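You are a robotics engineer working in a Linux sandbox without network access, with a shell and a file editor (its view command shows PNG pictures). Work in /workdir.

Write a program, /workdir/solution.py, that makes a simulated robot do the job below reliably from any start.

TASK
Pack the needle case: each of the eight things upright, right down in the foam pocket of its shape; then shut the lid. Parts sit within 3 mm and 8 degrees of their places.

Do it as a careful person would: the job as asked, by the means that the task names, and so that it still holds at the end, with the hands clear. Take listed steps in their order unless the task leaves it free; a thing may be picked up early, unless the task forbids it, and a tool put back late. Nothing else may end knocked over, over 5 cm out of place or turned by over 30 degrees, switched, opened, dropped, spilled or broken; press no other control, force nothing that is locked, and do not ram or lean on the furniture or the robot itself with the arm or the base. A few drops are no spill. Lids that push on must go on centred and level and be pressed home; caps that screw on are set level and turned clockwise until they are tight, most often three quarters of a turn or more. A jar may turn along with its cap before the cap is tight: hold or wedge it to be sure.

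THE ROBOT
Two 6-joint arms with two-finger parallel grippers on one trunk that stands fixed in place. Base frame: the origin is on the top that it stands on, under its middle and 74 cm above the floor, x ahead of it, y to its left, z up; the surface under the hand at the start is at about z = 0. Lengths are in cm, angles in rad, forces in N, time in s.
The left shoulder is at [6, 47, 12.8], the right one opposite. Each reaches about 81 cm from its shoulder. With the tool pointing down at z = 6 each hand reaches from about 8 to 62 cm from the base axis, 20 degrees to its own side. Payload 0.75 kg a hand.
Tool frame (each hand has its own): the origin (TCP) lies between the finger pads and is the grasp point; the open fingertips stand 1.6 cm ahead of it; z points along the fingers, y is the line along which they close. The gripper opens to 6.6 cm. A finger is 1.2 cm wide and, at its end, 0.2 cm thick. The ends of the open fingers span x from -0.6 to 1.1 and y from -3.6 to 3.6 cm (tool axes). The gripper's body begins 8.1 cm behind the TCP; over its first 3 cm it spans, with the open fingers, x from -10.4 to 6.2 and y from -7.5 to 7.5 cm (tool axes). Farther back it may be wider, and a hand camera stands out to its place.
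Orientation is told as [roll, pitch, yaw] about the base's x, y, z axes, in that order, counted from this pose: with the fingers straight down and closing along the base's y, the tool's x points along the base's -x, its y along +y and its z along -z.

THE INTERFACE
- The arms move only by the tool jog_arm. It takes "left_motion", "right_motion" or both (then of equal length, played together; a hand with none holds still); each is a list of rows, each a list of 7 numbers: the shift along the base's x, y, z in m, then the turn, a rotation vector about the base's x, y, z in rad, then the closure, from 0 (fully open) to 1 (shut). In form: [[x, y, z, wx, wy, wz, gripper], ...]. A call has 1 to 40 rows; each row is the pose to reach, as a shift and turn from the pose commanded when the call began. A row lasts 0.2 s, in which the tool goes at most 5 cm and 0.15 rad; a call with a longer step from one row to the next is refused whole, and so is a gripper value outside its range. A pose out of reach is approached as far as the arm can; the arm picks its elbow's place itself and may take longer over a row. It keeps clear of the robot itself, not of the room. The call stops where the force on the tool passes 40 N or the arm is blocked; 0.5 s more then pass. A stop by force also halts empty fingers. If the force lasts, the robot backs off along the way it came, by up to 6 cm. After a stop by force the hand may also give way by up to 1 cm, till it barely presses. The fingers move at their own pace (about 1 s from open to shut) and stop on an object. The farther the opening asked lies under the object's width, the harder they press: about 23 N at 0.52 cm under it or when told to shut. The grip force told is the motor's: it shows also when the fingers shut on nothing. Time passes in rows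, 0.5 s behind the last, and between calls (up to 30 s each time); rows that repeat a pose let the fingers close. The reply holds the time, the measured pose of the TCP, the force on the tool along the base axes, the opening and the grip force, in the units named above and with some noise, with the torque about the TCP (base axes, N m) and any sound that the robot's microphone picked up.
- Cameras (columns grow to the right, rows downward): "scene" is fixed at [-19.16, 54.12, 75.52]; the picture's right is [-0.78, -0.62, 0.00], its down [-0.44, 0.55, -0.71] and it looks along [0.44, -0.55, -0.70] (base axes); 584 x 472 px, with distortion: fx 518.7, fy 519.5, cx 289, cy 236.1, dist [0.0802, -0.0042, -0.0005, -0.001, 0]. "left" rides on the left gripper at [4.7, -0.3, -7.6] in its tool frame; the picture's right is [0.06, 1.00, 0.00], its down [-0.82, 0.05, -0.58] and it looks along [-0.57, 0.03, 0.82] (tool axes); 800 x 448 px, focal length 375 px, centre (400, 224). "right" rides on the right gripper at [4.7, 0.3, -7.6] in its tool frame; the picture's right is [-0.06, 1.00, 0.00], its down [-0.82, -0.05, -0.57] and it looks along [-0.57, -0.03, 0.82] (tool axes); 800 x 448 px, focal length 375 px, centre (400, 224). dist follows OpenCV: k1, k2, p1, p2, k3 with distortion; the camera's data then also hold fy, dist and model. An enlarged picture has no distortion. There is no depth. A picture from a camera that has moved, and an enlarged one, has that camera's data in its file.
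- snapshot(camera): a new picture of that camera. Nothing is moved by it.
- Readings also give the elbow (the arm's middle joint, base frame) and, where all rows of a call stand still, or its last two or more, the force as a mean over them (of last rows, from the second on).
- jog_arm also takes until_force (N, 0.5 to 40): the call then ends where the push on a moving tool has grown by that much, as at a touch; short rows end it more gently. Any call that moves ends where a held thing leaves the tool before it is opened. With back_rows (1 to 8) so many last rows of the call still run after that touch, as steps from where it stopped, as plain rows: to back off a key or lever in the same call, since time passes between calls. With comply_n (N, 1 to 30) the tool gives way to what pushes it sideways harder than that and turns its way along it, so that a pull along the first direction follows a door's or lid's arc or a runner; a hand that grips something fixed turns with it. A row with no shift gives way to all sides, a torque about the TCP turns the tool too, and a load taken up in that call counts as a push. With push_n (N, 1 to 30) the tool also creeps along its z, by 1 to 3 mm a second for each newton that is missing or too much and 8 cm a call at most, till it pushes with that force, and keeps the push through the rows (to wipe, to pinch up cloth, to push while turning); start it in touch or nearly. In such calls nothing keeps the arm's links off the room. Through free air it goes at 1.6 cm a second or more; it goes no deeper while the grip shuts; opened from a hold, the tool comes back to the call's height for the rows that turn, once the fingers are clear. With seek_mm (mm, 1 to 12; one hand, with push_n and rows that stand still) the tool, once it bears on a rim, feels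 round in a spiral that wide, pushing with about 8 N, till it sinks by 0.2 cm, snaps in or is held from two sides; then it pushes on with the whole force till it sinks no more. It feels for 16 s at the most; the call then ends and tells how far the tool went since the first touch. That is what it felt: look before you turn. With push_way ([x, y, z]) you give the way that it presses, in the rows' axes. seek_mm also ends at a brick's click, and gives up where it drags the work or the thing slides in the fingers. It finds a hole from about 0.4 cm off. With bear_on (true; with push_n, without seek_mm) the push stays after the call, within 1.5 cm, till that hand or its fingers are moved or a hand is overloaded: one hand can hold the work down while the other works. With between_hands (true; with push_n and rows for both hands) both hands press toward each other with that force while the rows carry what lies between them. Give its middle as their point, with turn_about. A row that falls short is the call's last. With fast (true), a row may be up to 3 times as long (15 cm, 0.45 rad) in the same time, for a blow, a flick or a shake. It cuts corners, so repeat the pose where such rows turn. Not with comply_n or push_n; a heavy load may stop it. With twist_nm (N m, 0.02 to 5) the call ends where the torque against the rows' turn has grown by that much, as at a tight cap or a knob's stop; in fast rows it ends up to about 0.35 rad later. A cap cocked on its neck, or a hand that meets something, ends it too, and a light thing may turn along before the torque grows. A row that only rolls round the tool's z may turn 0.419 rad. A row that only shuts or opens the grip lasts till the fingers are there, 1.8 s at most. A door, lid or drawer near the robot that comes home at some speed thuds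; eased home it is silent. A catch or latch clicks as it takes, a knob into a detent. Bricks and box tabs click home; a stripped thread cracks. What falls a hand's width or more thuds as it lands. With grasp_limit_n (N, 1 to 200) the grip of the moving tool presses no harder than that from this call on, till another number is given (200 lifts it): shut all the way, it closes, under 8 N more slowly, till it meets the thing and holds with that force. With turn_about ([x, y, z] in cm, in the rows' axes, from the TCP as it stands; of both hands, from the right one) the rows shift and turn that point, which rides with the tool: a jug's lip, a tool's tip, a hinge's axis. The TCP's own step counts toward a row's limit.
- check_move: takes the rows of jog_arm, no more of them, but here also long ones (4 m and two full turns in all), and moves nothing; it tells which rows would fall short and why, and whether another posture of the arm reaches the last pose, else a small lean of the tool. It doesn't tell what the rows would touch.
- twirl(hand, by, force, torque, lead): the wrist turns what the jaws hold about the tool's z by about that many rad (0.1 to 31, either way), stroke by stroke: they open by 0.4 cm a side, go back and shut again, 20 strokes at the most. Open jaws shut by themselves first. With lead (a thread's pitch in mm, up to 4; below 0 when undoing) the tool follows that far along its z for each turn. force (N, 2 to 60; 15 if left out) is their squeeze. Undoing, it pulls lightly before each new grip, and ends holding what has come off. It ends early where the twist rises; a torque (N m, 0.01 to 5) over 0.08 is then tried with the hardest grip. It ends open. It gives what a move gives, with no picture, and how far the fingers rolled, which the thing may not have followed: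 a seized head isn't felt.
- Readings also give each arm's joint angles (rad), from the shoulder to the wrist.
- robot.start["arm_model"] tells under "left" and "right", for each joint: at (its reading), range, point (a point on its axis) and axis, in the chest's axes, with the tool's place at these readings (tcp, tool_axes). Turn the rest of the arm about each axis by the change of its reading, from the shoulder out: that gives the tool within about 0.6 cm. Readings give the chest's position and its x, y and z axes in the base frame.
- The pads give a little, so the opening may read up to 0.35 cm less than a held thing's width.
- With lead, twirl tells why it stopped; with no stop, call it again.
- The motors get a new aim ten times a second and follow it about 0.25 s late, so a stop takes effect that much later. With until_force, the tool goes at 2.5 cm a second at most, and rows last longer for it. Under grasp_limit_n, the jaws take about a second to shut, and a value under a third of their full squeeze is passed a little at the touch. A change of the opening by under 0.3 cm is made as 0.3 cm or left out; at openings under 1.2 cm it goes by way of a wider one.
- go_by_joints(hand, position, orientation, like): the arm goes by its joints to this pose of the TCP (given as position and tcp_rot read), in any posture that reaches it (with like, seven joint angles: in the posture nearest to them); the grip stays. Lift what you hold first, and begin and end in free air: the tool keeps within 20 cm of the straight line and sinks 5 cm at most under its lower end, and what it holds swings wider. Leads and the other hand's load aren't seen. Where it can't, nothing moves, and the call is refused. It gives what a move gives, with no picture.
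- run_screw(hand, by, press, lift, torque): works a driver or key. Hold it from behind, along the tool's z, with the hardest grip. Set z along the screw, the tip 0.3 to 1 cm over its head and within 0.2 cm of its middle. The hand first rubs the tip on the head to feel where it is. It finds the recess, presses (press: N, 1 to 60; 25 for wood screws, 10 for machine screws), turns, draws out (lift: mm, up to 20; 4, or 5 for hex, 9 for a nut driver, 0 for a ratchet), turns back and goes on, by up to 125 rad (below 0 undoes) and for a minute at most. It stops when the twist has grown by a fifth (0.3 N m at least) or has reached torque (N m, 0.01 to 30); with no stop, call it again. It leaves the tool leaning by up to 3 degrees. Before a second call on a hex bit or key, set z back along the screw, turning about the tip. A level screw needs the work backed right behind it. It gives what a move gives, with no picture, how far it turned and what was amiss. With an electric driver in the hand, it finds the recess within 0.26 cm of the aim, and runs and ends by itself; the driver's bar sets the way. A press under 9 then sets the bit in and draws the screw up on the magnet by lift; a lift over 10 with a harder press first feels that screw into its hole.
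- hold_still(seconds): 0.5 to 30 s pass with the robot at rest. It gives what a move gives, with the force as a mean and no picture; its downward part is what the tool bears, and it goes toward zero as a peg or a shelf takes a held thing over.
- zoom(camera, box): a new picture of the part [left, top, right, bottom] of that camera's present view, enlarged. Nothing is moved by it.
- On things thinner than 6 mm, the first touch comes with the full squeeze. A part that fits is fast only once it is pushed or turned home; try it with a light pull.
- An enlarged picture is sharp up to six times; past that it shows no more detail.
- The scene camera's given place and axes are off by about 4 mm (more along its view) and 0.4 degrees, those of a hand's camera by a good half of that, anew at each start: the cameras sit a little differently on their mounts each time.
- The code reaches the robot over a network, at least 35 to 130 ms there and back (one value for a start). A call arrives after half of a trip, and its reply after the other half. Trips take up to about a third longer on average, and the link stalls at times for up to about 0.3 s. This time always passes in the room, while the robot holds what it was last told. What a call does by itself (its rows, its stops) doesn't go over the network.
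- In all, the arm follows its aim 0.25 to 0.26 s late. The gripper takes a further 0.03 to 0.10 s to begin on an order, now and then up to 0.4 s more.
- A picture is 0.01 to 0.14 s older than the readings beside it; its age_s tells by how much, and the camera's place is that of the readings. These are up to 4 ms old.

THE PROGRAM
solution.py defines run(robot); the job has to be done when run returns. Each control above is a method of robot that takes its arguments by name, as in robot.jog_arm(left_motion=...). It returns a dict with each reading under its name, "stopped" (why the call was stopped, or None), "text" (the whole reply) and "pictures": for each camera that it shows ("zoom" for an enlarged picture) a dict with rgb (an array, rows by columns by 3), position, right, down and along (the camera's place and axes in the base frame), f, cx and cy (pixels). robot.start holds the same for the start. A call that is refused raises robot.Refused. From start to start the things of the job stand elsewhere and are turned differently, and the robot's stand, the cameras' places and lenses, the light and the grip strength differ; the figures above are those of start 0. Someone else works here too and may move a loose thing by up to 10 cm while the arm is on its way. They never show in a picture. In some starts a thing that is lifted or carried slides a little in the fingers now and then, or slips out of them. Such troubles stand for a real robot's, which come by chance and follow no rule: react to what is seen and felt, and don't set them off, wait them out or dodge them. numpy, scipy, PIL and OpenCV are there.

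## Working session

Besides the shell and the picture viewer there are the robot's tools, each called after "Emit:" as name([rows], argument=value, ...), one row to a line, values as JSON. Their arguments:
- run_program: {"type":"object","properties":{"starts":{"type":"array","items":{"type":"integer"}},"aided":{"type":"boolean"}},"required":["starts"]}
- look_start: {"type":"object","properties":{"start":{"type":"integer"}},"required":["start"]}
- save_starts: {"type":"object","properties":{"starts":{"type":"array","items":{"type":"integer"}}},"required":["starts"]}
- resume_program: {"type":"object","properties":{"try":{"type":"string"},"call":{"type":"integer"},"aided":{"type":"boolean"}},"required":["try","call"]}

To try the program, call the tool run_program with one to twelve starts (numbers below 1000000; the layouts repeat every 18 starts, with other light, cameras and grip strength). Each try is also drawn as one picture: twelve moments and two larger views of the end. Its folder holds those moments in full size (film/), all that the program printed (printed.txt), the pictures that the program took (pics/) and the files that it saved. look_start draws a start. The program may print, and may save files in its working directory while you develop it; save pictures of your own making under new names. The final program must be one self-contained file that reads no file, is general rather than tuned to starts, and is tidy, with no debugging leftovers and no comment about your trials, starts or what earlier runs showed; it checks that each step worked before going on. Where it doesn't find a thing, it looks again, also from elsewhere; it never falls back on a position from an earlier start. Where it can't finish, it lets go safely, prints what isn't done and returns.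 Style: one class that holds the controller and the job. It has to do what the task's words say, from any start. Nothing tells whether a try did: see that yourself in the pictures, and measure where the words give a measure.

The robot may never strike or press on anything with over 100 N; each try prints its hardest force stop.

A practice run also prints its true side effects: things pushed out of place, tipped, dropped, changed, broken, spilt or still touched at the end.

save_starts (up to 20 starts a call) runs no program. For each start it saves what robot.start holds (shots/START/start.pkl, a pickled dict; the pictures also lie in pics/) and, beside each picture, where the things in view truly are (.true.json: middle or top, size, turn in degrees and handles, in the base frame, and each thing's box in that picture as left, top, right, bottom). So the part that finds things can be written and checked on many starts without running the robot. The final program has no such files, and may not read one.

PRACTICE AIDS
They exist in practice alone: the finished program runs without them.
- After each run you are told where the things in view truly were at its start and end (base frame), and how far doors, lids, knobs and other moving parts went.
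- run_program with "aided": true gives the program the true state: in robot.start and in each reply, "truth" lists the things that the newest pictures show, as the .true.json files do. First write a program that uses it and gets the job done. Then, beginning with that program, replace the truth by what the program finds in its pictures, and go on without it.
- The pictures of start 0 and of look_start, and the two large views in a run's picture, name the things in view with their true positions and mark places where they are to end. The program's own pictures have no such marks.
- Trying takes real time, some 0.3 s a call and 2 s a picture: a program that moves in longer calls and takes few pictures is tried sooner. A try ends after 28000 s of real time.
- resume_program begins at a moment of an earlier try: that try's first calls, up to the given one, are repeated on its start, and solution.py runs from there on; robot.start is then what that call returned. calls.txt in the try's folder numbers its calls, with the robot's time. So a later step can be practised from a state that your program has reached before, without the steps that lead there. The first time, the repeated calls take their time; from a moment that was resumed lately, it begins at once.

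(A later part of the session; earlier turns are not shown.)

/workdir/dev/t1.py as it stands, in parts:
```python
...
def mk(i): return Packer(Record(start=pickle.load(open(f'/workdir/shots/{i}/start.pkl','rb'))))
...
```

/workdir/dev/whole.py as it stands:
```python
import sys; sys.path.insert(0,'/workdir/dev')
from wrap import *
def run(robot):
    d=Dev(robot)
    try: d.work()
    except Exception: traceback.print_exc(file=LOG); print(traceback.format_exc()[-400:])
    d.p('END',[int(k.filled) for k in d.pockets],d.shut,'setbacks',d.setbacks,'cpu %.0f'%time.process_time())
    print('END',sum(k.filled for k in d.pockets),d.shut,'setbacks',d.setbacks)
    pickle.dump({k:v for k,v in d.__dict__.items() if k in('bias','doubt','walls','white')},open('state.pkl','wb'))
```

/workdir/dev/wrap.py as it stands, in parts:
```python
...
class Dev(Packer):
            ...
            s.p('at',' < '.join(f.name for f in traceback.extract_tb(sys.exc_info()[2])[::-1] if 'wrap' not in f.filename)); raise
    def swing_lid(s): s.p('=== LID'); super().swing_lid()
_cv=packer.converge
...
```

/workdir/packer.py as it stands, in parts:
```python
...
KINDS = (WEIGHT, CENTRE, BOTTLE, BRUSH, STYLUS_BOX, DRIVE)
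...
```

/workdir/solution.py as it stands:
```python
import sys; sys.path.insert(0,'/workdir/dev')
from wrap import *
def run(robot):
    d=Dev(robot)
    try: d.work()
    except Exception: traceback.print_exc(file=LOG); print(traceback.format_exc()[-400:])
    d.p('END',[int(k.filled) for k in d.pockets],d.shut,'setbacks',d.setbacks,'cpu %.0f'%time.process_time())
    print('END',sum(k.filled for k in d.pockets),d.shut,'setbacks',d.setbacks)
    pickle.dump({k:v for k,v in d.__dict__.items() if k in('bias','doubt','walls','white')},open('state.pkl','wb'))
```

Emit:
run_program(starts=[0,1,2,3], aided=true)

```text
start 0: the program ran to its end; ended at 632 s after 307 calls; force stops 0; side effects: none; picture: runs/013_start0/film.png
truly, at the start (base frame, cm): needle case middle [28.6, 2.3, 2.3], turned 8.0 degrees; record weight middle [27.2, -27.0, 2.0], turned -143.0 degrees; record centre middle [13.9, 31.0, 1.3], turned 77.0 degrees; record centre middle [52.8, -32.4, 1.3], turned 29.0 degrees; stylus cleaner bottle middle [10.1, 17.2, 2.8], turned -143.0 degrees; record brush middle [12.3, -16.1, 1.7], turned -110.0 degrees; stylus box middle [20.6, 26.5, 1.7], turned 18.0 degrees; stylus box middle [27.5, -46.2, 1.7], turned -157.0 degrees; music drive middle [9.6, 3.6, 2.2], turned 170.0 degrees; needle case lid middle [26.5, 17.3, 11.6], turned to 110.0 degrees (shut 0.0, open 110.0)
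truly, at the end (base frame, cm): needle case middle [28.6, 2.3, 2.3], turned 8.0 degrees; record weight middle [18.9, 5.9, 4.8], turned -103.0 degrees; record centre middle [26.0, 6.8, 4.5], turned 42.0 degrees; record centre middle [32.0, 7.7, 4.5], turned 53.0 degrees; stylus cleaner bottle middle [37.6, 8.8, 4.0], turned -115.0 degrees; record brush middle [21.5, -1.0, 4.3], turned -172.0 degrees; stylus box middle [29.3, 0.4, 4.3], turned 98.0 degrees; stylus box middle [34.3, 1.1, 4.3], turned -172.0 degrees; music drive middle [39.1, 2.0, 4.0], turned -172.0 degrees; needle case lid middle [28.4, 3.5, 7.3], turned to -0.0 degrees (shut 0.0, open 110.0)
truly, parts that move: needle case lid turns from 0 (shut) to 110 (open) degrees: 110 at the start, -0 to 110 on the way, -0 at the end
END 8 True setbacks 0

start 1: the program ran to its end; ended at 643 s after 314 calls; force stops 0; side effects: none; picture: runs/013_start1/film.png
truly, at the start (base frame, cm): needle case middle [33.1, -2.3, 2.3], turned -89.0 degrees; record weight middle [27.2, -22.3, 2.0], turned 57.0 degrees; record centre middle [35.5, 35.5, 1.3], turned 64.0 degrees; record centre middle [28.5, -38.1, 1.3], turned 25.0 degrees; stylus cleaner bottle middle [18.7, 14.4, 2.8], turned 114.0 degrees; record brush middle [47.6, -24.0, 1.7], turned 16.0 degrees; stylus box middle [58.0, 18.2, 1.7], turned 25.0 degrees; stylus box middle [45.8, -38.9, 1.7], turned -32.0 degrees; music drive middle [50.6, 7.9, 2.2], turned -178.0 degrees; needle case lid middle [48.3, -1.9, 11.6], turned to 110.0 degrees (shut 0.0, open 110.0)
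truly, at the end (base frame, cm): needle case middle [33.1, -2.3, 2.3], turned -89.0 degrees; record weight middle [37.8, 6.9, 4.8], turned 42.0 degrees; record centre middle [37.9, -0.1, 4.5], turned 25.0 degrees; record centre middle [38.2, -6.3, 4.5], turned 68.0 degrees; stylus cleaner bottle middle [38.6, -11.9, 4.0], turned 85.0 degrees; record brush middle [30.5, 5.0, 4.3], turned 91.0 degrees; stylus box middle [31.2, -7.8, 4.3], turned 2.0 degrees; stylus box middle [30.9, -2.7, 4.3], turned 1.0 degrees; music drive middle [31.7, -12.7, 4.0], turned 91.0 degrees; needle case lid middle [34.4, -2.3, 7.3], turned to -0.0 degrees (shut 0.0, open 110.0)
truly, parts that move: needle case lid turns from 0 (shut) to 110 (open) degrees: 110 at the start, -0 to 110 on the way, -0 at the end
END 8 True setbacks 0

start 2: the program ran to its end; ended at 838 s after 357 calls; force stops 0; side effects: none; picture: runs/013_start2/film.png
truly, at the start (base frame, cm): needle case middle [32.9, -1.3, 2.3], turned 132.0 degrees; record weight middle [19.8, -25.1, 2.0], turned 69.0 degrees; record centre middle [30.7, 38.4, 1.3], turned 28.0 degrees; record centre middle [2.1, -21.3, 1.3], turned 156.0 degrees; stylus cleaner bottle middle [29.7, 19.3, 2.8], turned 121.0 degrees; record brush middle [44.2, -35.2, 1.7], turned -60.0 degrees; stylus box middle [51.0, 19.1, 1.7], turned -87.0 degrees; stylus box middle [34.4, -32.4, 1.7], turned -166.0 degrees; music drive middle [12.9, 18.2, 2.2], turned 36.0 degrees; needle case lid middle [21.7, -11.5, 11.6], turned to 110.0 degrees (shut 0.0, open 110.0)
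truly, at the end (base frame, cm): needle case middle [32.9, -1.3, 2.3], turned 132.0 degrees; record weight middle [35.3, -11.2, 4.8], turned 177.0 degrees; record centre middle [26.4, -1.4, 4.5], turned 32.0 degrees; record centre middle [30.5, -6.1, 4.5], turned -179.0 degrees; stylus cleaner bottle middle [22.5, 2.4, 4.0], turned 132.0 degrees; record brush middle [39.6, -5.2, 4.3], turned -48.0 degrees; stylus box middle [34.3, 0.3, 4.3], turned -138.0 degrees; stylus box middle [30.8, 4.1, 4.3], turned -48.0 degrees; music drive middle [27.4, 7.4, 4.0], turned -48.0 degrees; needle case lid middle [32.0, -2.2, 7.3], turned to -0.0 degrees (shut 0.0, open 110.0)
truly, parts that move: needle case lid turns from 0 (shut) to 110 (open) degrees: 110 at the start, -0 to 110 on the way, -0 at the end
END 8 True setbacks 1

start 3: the program ran to its end; ended at 798 s after 357 calls; force stops 0; side effects: none; picture: runs/013_start3/film.png
truly, at the start (base frame, cm): needle case middle [36.2, 4.5, 2.3], turned 119.0 degrees; record weight middle [38.3, -27.3, 2.0], turned 141.0 degrees; record centre middle [11.5, 1.2, 1.3], turned 60.0 degrees; record centre middle [17.1, -14.9, 1.3], turned 142.0 degrees; stylus cleaner bottle middle [26.5, 37.1, 2.8], turned -115.0 degrees; record brush middle [28.6, -24.4, 1.7], turned 53.0 degrees; stylus box middle [47.8, 28.6, 1.7], turned 67.0 degrees; stylus box middle [47.3, -16.9, 1.7], turned 85.0 degrees; music drive middle [12.9, 10.1, 2.2], turned -142.0 degrees; needle case lid middle [22.9, -2.8, 11.6], turned to 110.0 degrees (shut 0.0, open 110.0)
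truly, at the end (base frame, cm): needle case middle [36.2, 4.5, 2.3], turned 119.0 degrees; record weight middle [36.2, -5.7, 4.8], turned 145.0 degrees; record centre middle [29.8, 5.7, 4.5], turned -95.0 degrees; record centre middle [32.8, 0.3, 4.5], turned -1.0 degrees; stylus cleaner bottle middle [26.8, 10.6, 4.0], turned -106.0 degrees; record brush middle [41.7, -1.0, 4.3], turned 119.0 degrees; stylus box middle [37.8, 5.8, 4.3], turned 29.0 degrees; stylus box middle [35.4, 10.4, 4.3], turned 119.0 degrees; music drive middle [32.6, 14.4, 4.0], turned 119.0 degrees; needle case lid middle [35.0, 3.9, 7.3], turned to -0.0 degrees (shut 0.0, open 110.0)
truly, parts that move: needle case lid turns from 0 (shut) to 110 (open) degrees: 110 at the start, -0 to 110 on the way, -0 at the end
END 8 True setbacks 0
```

```bash
cd /workdir && cat > dev/odd.py <<'EOF'
import sys,re,glob
for run in sys.argv[1:]:
  for d in sorted(glob.glob(f'/workdir/runs/{run}*'),key=lambda d:(d.split('_')[0],int(d.split('start')[1].split('_')[0]))):
    print('#',d.split('/')[-1]); last=''
    for l in open(d+'/log.txt'):
        l=l.rstrip()
        if 'MOVE' in l: last=l
        n=[float(x) for x in re.findall(r'-?\d+\.\d*',l)]
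        odd=any(w in l for w in('STOPPED','Setback','LID 1','TRUECASE','EXAMINE','SLIP','False','WRONG','RELAY',' at ','Traceback','Error','thud','reach','END','Not done','UP[')) 
        if ' case ' in l and int(l[1:l.index(']')])<60: odd=False
        if ' held ' in l and 'err' in l:
            e=[float(x) for x in l.split('err [')[1].split(']')[0].split()]; odd|=max(abs(e[0]),abs(e[1]))>.17
        if ' obs ' in l and odd: l=l.split('(')[0].rsplit(' ',1)[0]+' '+' '.join(x for x in re.findall(r'\w+\([^)]*\)',l) if any(w in x for w in('WRONG','UP','?')))
        if odd:
            if last and last!=l: print('  ',last[:70])
            last=''; print('  ',re.sub(r' +',' ',l)[:170])
EOF
python3 dev/odd.py 013
```

```text
# 013_start0
   [98] === MOVE box left 4.7 direct w 3.2 lean 20
   [105] LID 108.8
   [107] LID 109.2
   [108] LID 109.5
   [110] LID 110.0
   [124] === MOVE bottle left 4.8 direct w 1.6 lean 40
   [140] held bottle SLIP 0.76/73 0.80/164 d [ 0.35 -0.01 0.42 0.97] err [-0.06 -0.02 0.03] tilt 1.0 vs 1
Traceback (most recent call last):
  File "/workdir/dev/odd.py", line 10, in <module>
    if ' case ' in l and int(l[1:l.index(']')])<60: odd=False
                                 ~~~~~~~^^^^^
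ValueError: substring not found
```

```bash
cd /workdir && sed -i "s/if ' case ' in l and int/if '] case ' in l and int/" dev/odd.py && python3 dev/odd.py 013 | tail -n +9
```

```text
   [238] === MOVE weight right 1.9 direct w 2.4 lean 10
   [307] END [1, 1, 1, 1, 1, 1, 1, 1] True setbacks 0 cpu 26
# 013_start1
   [220] === MOVE drive left 21.4 RELAY [21.04 18.95 0. ] [0. 0. 1.] w 1.6 lean 60
   [241] === MOVE drive right 4.7 direct w 1.6 lean 25
   [262] held drive SLIP 0.90/69 0.89/88 d [ 0.24 -0.1 0.23 0.47] err [-0.05 -0.06 -0.21] tilt 0.6 vs 4
   [314] END [1, 1, 1, 1, 1, 1, 1, 1] True setbacks 0 cpu 28
# 013_start2
   [231] === MOVE weight right 2.6 direct w 2.4 lean 0
   [239] at route < travel < take < advance
   Setback: the right arm finds no clear way.
   [273] === MOVE weight right 3.0 direct w 2.4 lean 0
   [292] held weight SLIP 0.80/55 0.80/86 d [ 0.03 -0.13 -0.01 -0.41] err [ 0.05 -0.01 -0.03] tilt 0.7 vs 0
   [352] LID 1.8
   [357] END [1, 1, 1, 1, 1, 1, 1, 1] True setbacks 1 cpu 44
# 013_start3
   [67] === MOVE brush right 4.4 direct w 2.2 lean 10
   [85] held brush SLIP 0.83/61 0.84/79 d [-0.06 0.06 0.03 -1.13] err [ 0.05 -0.06 -0.08] tilt 0.9 vs 1
   [276] === MOVE bottle left 1.3 direct w 1.6 lean 0
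   [357] END [1, 1, 1, 1, 1, 1, 1, 1] True setbacks 0 cpu 40
```

```bash
cd /workdir && cp packer.py solution.py
```

```text
(no output)
```

Emit:
run_program(starts=[40])

```text
start 40: the program ran to its end; ended at 753 s after 340 calls; force stops 0; side effects: none; picture: runs/014_start40/film.png
truly, at the start (base frame, cm): needle case middle [22.9, -1.2, 2.3], turned -158.0 degrees; record weight middle [40.1, -42.3, 2.0], turned -163.0 degrees; record centre middle [38.9, 20.9, 1.3], turned -167.0 degrees; record centre middle [28.0, -45.1, 1.3], turned -135.0 degrees; stylus cleaner bottle middle [23.8, 37.8, 2.8], turned -161.0 degrees; record brush middle [49.3, -9.8, 1.7], turned 84.0 degrees; stylus box middle [44.7, 32.5, 1.7], turned -119.0 degrees; stylus box middle [44.8, -26.4, 1.7], turned -36.0 degrees; music drive middle [50.7, 23.2, 2.2], turned 139.0 degrees; needle case lid middle [28.7, -15.3, 11.6], turned to 110.0 degrees (shut 0.0, open 110.0)
truly, at the end (base frame, cm): needle case middle [22.9, -1.3, 2.3], turned -158.0 degrees; record centre middle [26.6, -5.0, 4.5], turned 163.0 degrees; record centre middle [20.9, -7.4, 4.5], turned -165.0 degrees; stylus cleaner bottle middle [15.9, -9.9, 4.0], turned 149.0 degrees; record brush middle [28.9, 3.7, 4.3], turned 22.0 degrees; stylus box middle [17.1, -1.5, 4.3], turned -68.0 degrees; stylus box middle [21.8, 0.6, 4.3], turned -68.0 degrees; music drive middle [12.8, -3.5, 4.0], turned 22.0 degrees; needle case lid middle [23.4, -2.4, 7.3], turned to -0.0 degrees (shut 0.0, open 110.0)
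truly, parts that move: needle case lid turns from 0 (shut) to 110 (open) degrees: 110 at the start, -0 to 110 on the way, -0 at the end
The case is packed and shut.
```

```bash
cd /workdir && cp packer.py dev/fallback_v1.py && python3 - <<'EOF'
p='/workdir/dev/wrap.py'; s=open(p).read()
s=s.replace("    def swing_lid(s):","""    def dump(s,tag,**extra):
        flat=lambda t:t and dict(vars(t),kind=t.kind.name)
        pickle.dump(dict(reading={k:v for k,v in s.reading.items() if k!='pictures'},bias=s.bias,doubt=s.doubt,walls=s.walls,loose=[flat(t) for t in s.loose],filled=[k.filled for k in s.pockets],lid=s.lid_angle,hands={a:dict(vars(h),held=flat(h.held)) for a,h in s.hands.items()},**extra),open(f'{tag}{s.robot.n}.pkl','wb'))
    def route(s,arm,goal):
        try: way=super().route(arm,goal)
        except s.Trouble: s.dump('route',arm=arm,goal=goal); raise
        s.dump('way',arm=arm,way=way); return way
    def swing_lid(s):""")
open(p,'w').write(s)
EOF
cat > dev/load.py <<'EOF'
from t1 import *
NAME={k.name:k for k in KINDS}
def load(f,start):
    D=pickle.load(open(f,'rb')); p=mk(start%18); un=lambda t:t and Record(**dict(t,kind=NAME[t['kind']]))
    p.reading=D['reading']; p.bias,p.doubt,p.walls,p.lid_angle,p.case_known=D['bias'],D['doubt'],D['walls'],D['lid'],True
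    p.loose=[un(t) for t in D['loose']]
    for k,f in zip(p.pockets,D['filled']): k.filled=f
    for a,h in D['hands'].items(): p.hands[a]=Record(**dict(h,held=un(h['held'])))
    return p,D
EOF
cp dev/whole.py solution.py
```

```text
(no output)
```

Emit:
run_program(starts=[5,6,7,8,9,10,11], aided=true)

```text
start 5: the program ran to its end; ended at 828 s after 401 calls; force stops 0; side effects: none; picture: runs/015_start5/film.png
truly, at the start (base frame, cm): needle case middle [43.3, -4.7, 2.3], turned 61.0 degrees; record weight middle [22.6, -20.7, 2.0], turned -135.0 degrees; record centre middle [16.5, 34.0, 1.3], turned -8.0 degrees; record centre middle [38.3, -30.6, 1.3], turned 48.0 degrees; stylus cleaner bottle middle [31.4, 25.4, 2.8], turned -19.0 degrees; record brush middle [26.3, -32.9, 1.7], turned 175.0 degrees; stylus box middle [41.4, 37.0, 1.7], turned 89.0 degrees; stylus box middle [49.9, -31.5, 1.7], turned -56.0 degrees; music drive middle [23.9, 42.9, 2.2], turned 77.0 degrees
truly, at the end (base frame, cm): needle case middle [43.3, -4.6, 2.3], turned 62.0 degrees; record weight middle [34.8, -10.2, 4.8], turned -178.0 degrees; record centre middle [38.1, -4.0, 4.5], turned -97.0 degrees; record centre middle [41.0, 1.5, 4.5], turned 75.0 degrees; stylus cleaner bottle middle [43.4, 6.4, 4.0], turned -21.0 degrees; record brush middle [41.9, -12.2, 4.3], turned -118.0 degrees; stylus box middle [45.3, -5.2, 4.3], turned 151.0 degrees; stylus box middle [47.7, -0.7, 4.3], turned -28.0 degrees; music drive middle [49.8, 3.7, 4.0], turned 61.0 degrees; needle case lid middle [42.2, -4.0, 7.3], turned to -0.0 degrees (shut 0.0, open 110.0)
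truly, parts that move: needle case lid turns from 0 (shut) to 110 (open) degrees: 110 at the start, -0 to 110 on the way, -0 at the end
END 8 True setbacks 1

start 6: the program ran to its end; ended at 778 s after 334 calls; force stops 0; side effects: none; picture: runs/015_start6/film.png
truly, at the start (base frame, cm): needle case middle [29.1, 0.6, 2.3], turned -159.0 degrees; record weight middle [5.8, -10.9, 2.0], turned -23.0 degrees; record centre middle [12.6, 25.2, 1.3], turned -88.0 degrees; record centre middle [20.7, -28.3, 1.3], turned -116.0 degrees; stylus cleaner bottle middle [28.3, 29.1, 2.8], turned -156.0 degrees; record brush middle [42.7, -24.1, 1.7], turned 132.0 degrees; stylus box middle [21.8, 25.8, 1.7], turned 131.0 degrees; stylus box middle [41.7, -37.6, 1.7], turned -120.0 degrees; music drive middle [34.8, 18.6, 2.2], turned -129.0 degrees; needle case lid middle [34.6, -13.6, 11.6], turned to 110.0 degrees (shut 0.0, open 110.0)
truly, at the end (base frame, cm): needle case middle [29.1, 0.6, 2.3], turned -159.0 degrees; record weight middle [39.2, -0.8, 4.8], turned -28.0 degrees; record centre middle [32.7, -3.2, 4.5], turned -92.0 degrees; record centre middle [27.0, -5.5, 4.5], turned -135.0 degrees; stylus cleaner bottle middle [21.9, -7.9, 4.0], turned 177.0 degrees; stylus box middle [23.3, 0.5, 4.3], turned 111.0 degrees; stylus box middle [28.0, 2.4, 4.3], turned -159.0 degrees; music drive middle [18.9, -1.6, 4.0], turned -159.0 degrees; needle case lid middle [29.5, -0.6, 7.3], turned to -0.0 degrees (shut 0.0, open 110.0)
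truly, parts that move: needle case lid turns from 0 (shut) to 110 (open) degrees: 110 at the start, -0 to 110 on the way, -0 at the end
END 8 True setbacks 0

start 7: the program ran to its end; ended at 883 s after 391 calls; force stops 0; side effects: none; picture: runs/015_start7/film.png
truly, at the start (base frame, cm): needle case middle [37.2, 3.3, 2.3], turned -164.0 degrees; record weight middle [13.8, 4.2, 2.0], turned -172.0 degrees; record centre middle [5.1, 10.7, 1.3], turned 16.0 degrees; record centre middle [46.8, -15.3, 1.3], turned -148.0 degrees; stylus cleaner bottle middle [33.3, 33.2, 2.8], turned 19.0 degrees; record brush middle [7.0, -24.7, 1.7], turned -128.0 degrees; stylus box middle [21.9, 22.5, 1.7], turned -34.0 degrees; stylus box middle [13.1, -3.6, 1.7], turned 109.0 degrees; music drive middle [10.7, 34.0, 2.2], turned -72.0 degrees; needle case lid middle [41.3, -11.3, 11.6], turned to 110.0 degrees (shut 0.0, open 110.0)
truly, at the end (base frame, cm): needle case middle [37.2, 3.3, 2.3], turned -164.0 degrees; record centre middle [40.5, -0.9, 4.5], turned 60.0 degrees; record centre middle [34.5, -2.6, 4.5], turned 91.0 degrees; stylus cleaner bottle middle [29.2, -4.4, 4.0], turned -7.0 degrees; record brush middle [43.7, 7.4, 4.3], turned 16.0 degrees; stylus box middle [36.3, 5.1, 4.3], turned 16.0 degrees; stylus box middle [31.5, 4.0, 4.3], turned 106.0 degrees; music drive middle [26.9, 2.2, 4.0], turned 16.0 degrees; needle case lid middle [37.5, 2.1, 7.3], turned to -0.0 degrees (shut 0.0, open 110.0)
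truly, parts that move: needle case lid turns from 0 (shut) to 110 (open) degrees: 110 at the start, -0 to 110 on the way, -0 at the end
END 8 True setbacks 1

start 8: the program ran to its end; ended at 784 s after 348 calls; force stops 0; side effects: none; picture: runs/015_start8/film.png
truly, at the start (base frame, cm): needle case middle [51.7, -5.8, 2.3], turned 154.0 degrees; record weight middle [38.1, -47.7, 2.0], turned -171.0 degrees; record centre middle [19.3, 33.4, 1.3], turned 87.0 degrees; record centre middle [23.3, -8.4, 1.3], turned -137.0 degrees; stylus cleaner bottle middle [51.7, 15.1, 2.8], turned -107.0 degrees; record brush middle [21.1, -20.7, 1.7], turned -19.0 degrees; stylus box middle [25.7, 9.4, 1.7], turned -123.0 degrees; stylus box middle [26.5, -34.4, 1.7], turned -99.0 degrees; music drive middle [36.2, 13.9, 2.2], turned 78.0 degrees; needle case lid middle [45.0, -19.4, 11.6], turned to 110.0 degrees (shut 0.0, open 110.0)
truly, at the end (base frame, cm): needle case middle [51.6, -5.7, 2.3], turned 154.0 degrees; record weight middle [57.6, -14.0, 4.8], turned -151.0 degrees; record centre middle [45.7, -8.3, 4.5], turned -26.0 degrees; record centre middle [51.2, -11.0, 4.5], turned -100.0 degrees; stylus cleaner bottle middle [40.6, -6.2, 4.0], turned -116.0 degrees; record brush middle [59.3, -7.1, 4.3], turned -26.0 degrees; stylus box middle [52.1, -3.7, 4.3], turned -116.0 degrees; stylus box middle [47.8, -1.5, 4.3], turned -116.0 degrees; music drive middle [43.2, 0.3, 4.0], turned -26.0 degrees
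truly, parts that move: needle case lid turns from 0 (shut) to 110 (open) degrees: 110 at the start, -0 to 110 on the way, -0 at the end
END 8 True setbacks 1

start 9: the program ran to its end; ended at 1983 s after 846 calls; force stops 6, the hardest at 60 N; side effects: none; picture: runs/015_start9/film.png
truly, at the start (base frame, cm): needle case middle [39.2, -7.3, 2.3], turned 74.0 degrees; record weight middle [41.0, -35.0, 2.0], turned 73.0 degrees; record centre middle [28.3, 34.3, 1.3], turned -138.0 degrees; record centre middle [12.1, -35.0, 1.3], turned 97.0 degrees; stylus cleaner bottle middle [42.2, 16.8, 2.8], turned -131.0 degrees; record brush middle [12.3, -25.5, 1.7], turned -159.0 degrees; stylus box middle [16.4, 6.9, 1.7], turned -48.0 degrees; stylus box middle [27.1, -39.7, 1.7], turned 133.0 degrees; music drive middle [30.6, 17.0, 2.2], turned 71.0 degrees; needle case lid middle [24.6, -3.1, 11.6], turned to 110.0 degrees (shut 0.0, open 110.0)
truly, at the end (base frame, cm): needle case middle [33.2, -4.0, 2.3], turned 80.0 degrees; record centre middle [12.1, -35.0, 1.3], turned 97.0 degrees; record brush middle [12.3, -25.5, 1.7], turned -159.0 degrees; stylus box middle [54.4, -21.4, 1.7], turned -23.0 degrees
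truly, parts that move: needle case lid turns from 0 (shut) to 110 (open) degrees: 110 at the start, -0 to 110 on the way, -0 at the end
END 5 False setbacks 26

start 10: the program ran to its end; ended at 1057 s after 427 calls; force stops 0; side effects: none; picture: runs/015_start10/film.png
truly, at the start (base frame, cm): needle case middle [43.8, 4.8, 2.3], turned 107.0 degrees; record weight middle [41.0, -32.8, 2.0], turned -174.0 degrees; record centre middle [41.0, 40.2, 1.3], turned -80.0 degrees; record centre middle [44.4, -23.1, 1.3], turned -48.0 degrees; stylus cleaner bottle middle [27.9, 24.7, 2.8], turned -35.0 degrees; record brush middle [26.2, -15.4, 1.7], turned -15.0 degrees; stylus box middle [24.4, -6.1, 1.7], turned -168.0 degrees; stylus box middle [16.9, -31.7, 1.7], turned -87.0 degrees; music drive middle [61.0, 27.5, 2.2], turned -176.0 degrees; needle case lid middle [29.3, 0.4, 11.6], turned to 110.0 degrees (shut 0.0, open 110.0)
truly, at the end (base frame, cm): needle case middle [43.8, 4.8, 2.3], turned 107.0 degrees; record weight middle [41.8, -5.3, 4.8], turned -171.0 degrees; record centre middle [39.7, 1.3, 4.5], turned 171.0 degrees; record centre middle [37.9, 7.3, 4.5], turned -10.0 degrees; stylus cleaner bottle middle [36.0, 12.5, 4.0], turned 11.0 degrees; record brush middle [48.2, -1.7, 4.3], turned 107.0 degrees; stylus box middle [45.8, 5.7, 4.3], turned 108.0 degrees; stylus box middle [44.3, 10.5, 4.3], turned -163.0 degrees; music drive middle [42.6, 15.1, 4.0], turned -73.0 degrees; needle case lid middle [42.6, 4.4, 7.3], turned to -0.0 degrees (shut 0.0, open 110.0)
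truly, parts that move: needle case lid turns from 0 (shut) to 110 (open) degrees: 110 at the start, -0 to 110 on the way, -0 at the end
END 8 True setbacks 3

start 11: the program ran to its end; ended at 1064 s after 447 calls; force stops 0; side effects: none; picture: runs/015_start11/film.png
truly, at the start (base frame, cm): needle case middle [34.3, -8.9, 2.3], turned -97.0 degrees; record weight middle [17.7, -27.5, 2.0], turned 95.0 degrees; record centre middle [37.5, 23.6, 1.3], turned -123.0 degrees; record centre middle [19.4, -36.3, 1.3], turned -5.0 degrees; stylus cleaner bottle middle [13.3, 21.8, 2.8], turned 16.0 degrees; record brush middle [27.3, -36.7, 1.7], turned -61.0 degrees; stylus box middle [52.8, 1.5, 1.7], turned -135.0 degrees; stylus box middle [40.3, -40.4, 1.7], turned -151.0 degrees; music drive middle [13.2, -5.1, 2.2], turned 78.0 degrees; needle case lid middle [49.4, -10.8, 11.6], turned to 110.0 degrees (shut 0.0, open 110.0)
truly, at the end (base frame, cm): needle case middle [34.3, -8.9, 2.3], turned -97.0 degrees; record centre middle [39.4, -7.5, 4.5], turned 155.0 degrees; record centre middle [38.7, -13.6, 4.5], turned -113.0 degrees; stylus cleaner bottle middle [38.3, -19.2, 4.0], turned 3.0 degrees; record brush middle [33.0, -1.3, 4.3], turned -97.0 degrees; stylus box middle [31.6, -13.9, 4.3], turned 173.0 degrees; stylus box middle [32.3, -9.0, 4.3], turned -97.0 degrees; music drive middle [31.2, -18.9, 4.0], turned 83.0 degrees; needle case lid middle [35.6, -9.1, 7.3], turned to -0.0 degrees (shut 0.0, open 110.0)
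truly, parts that move: needle case lid turns from 0 (shut) to 110 (open) degrees: 110 at the start, -0 to 110 on the way, -0 at the end
END 8 True setbacks 1
```

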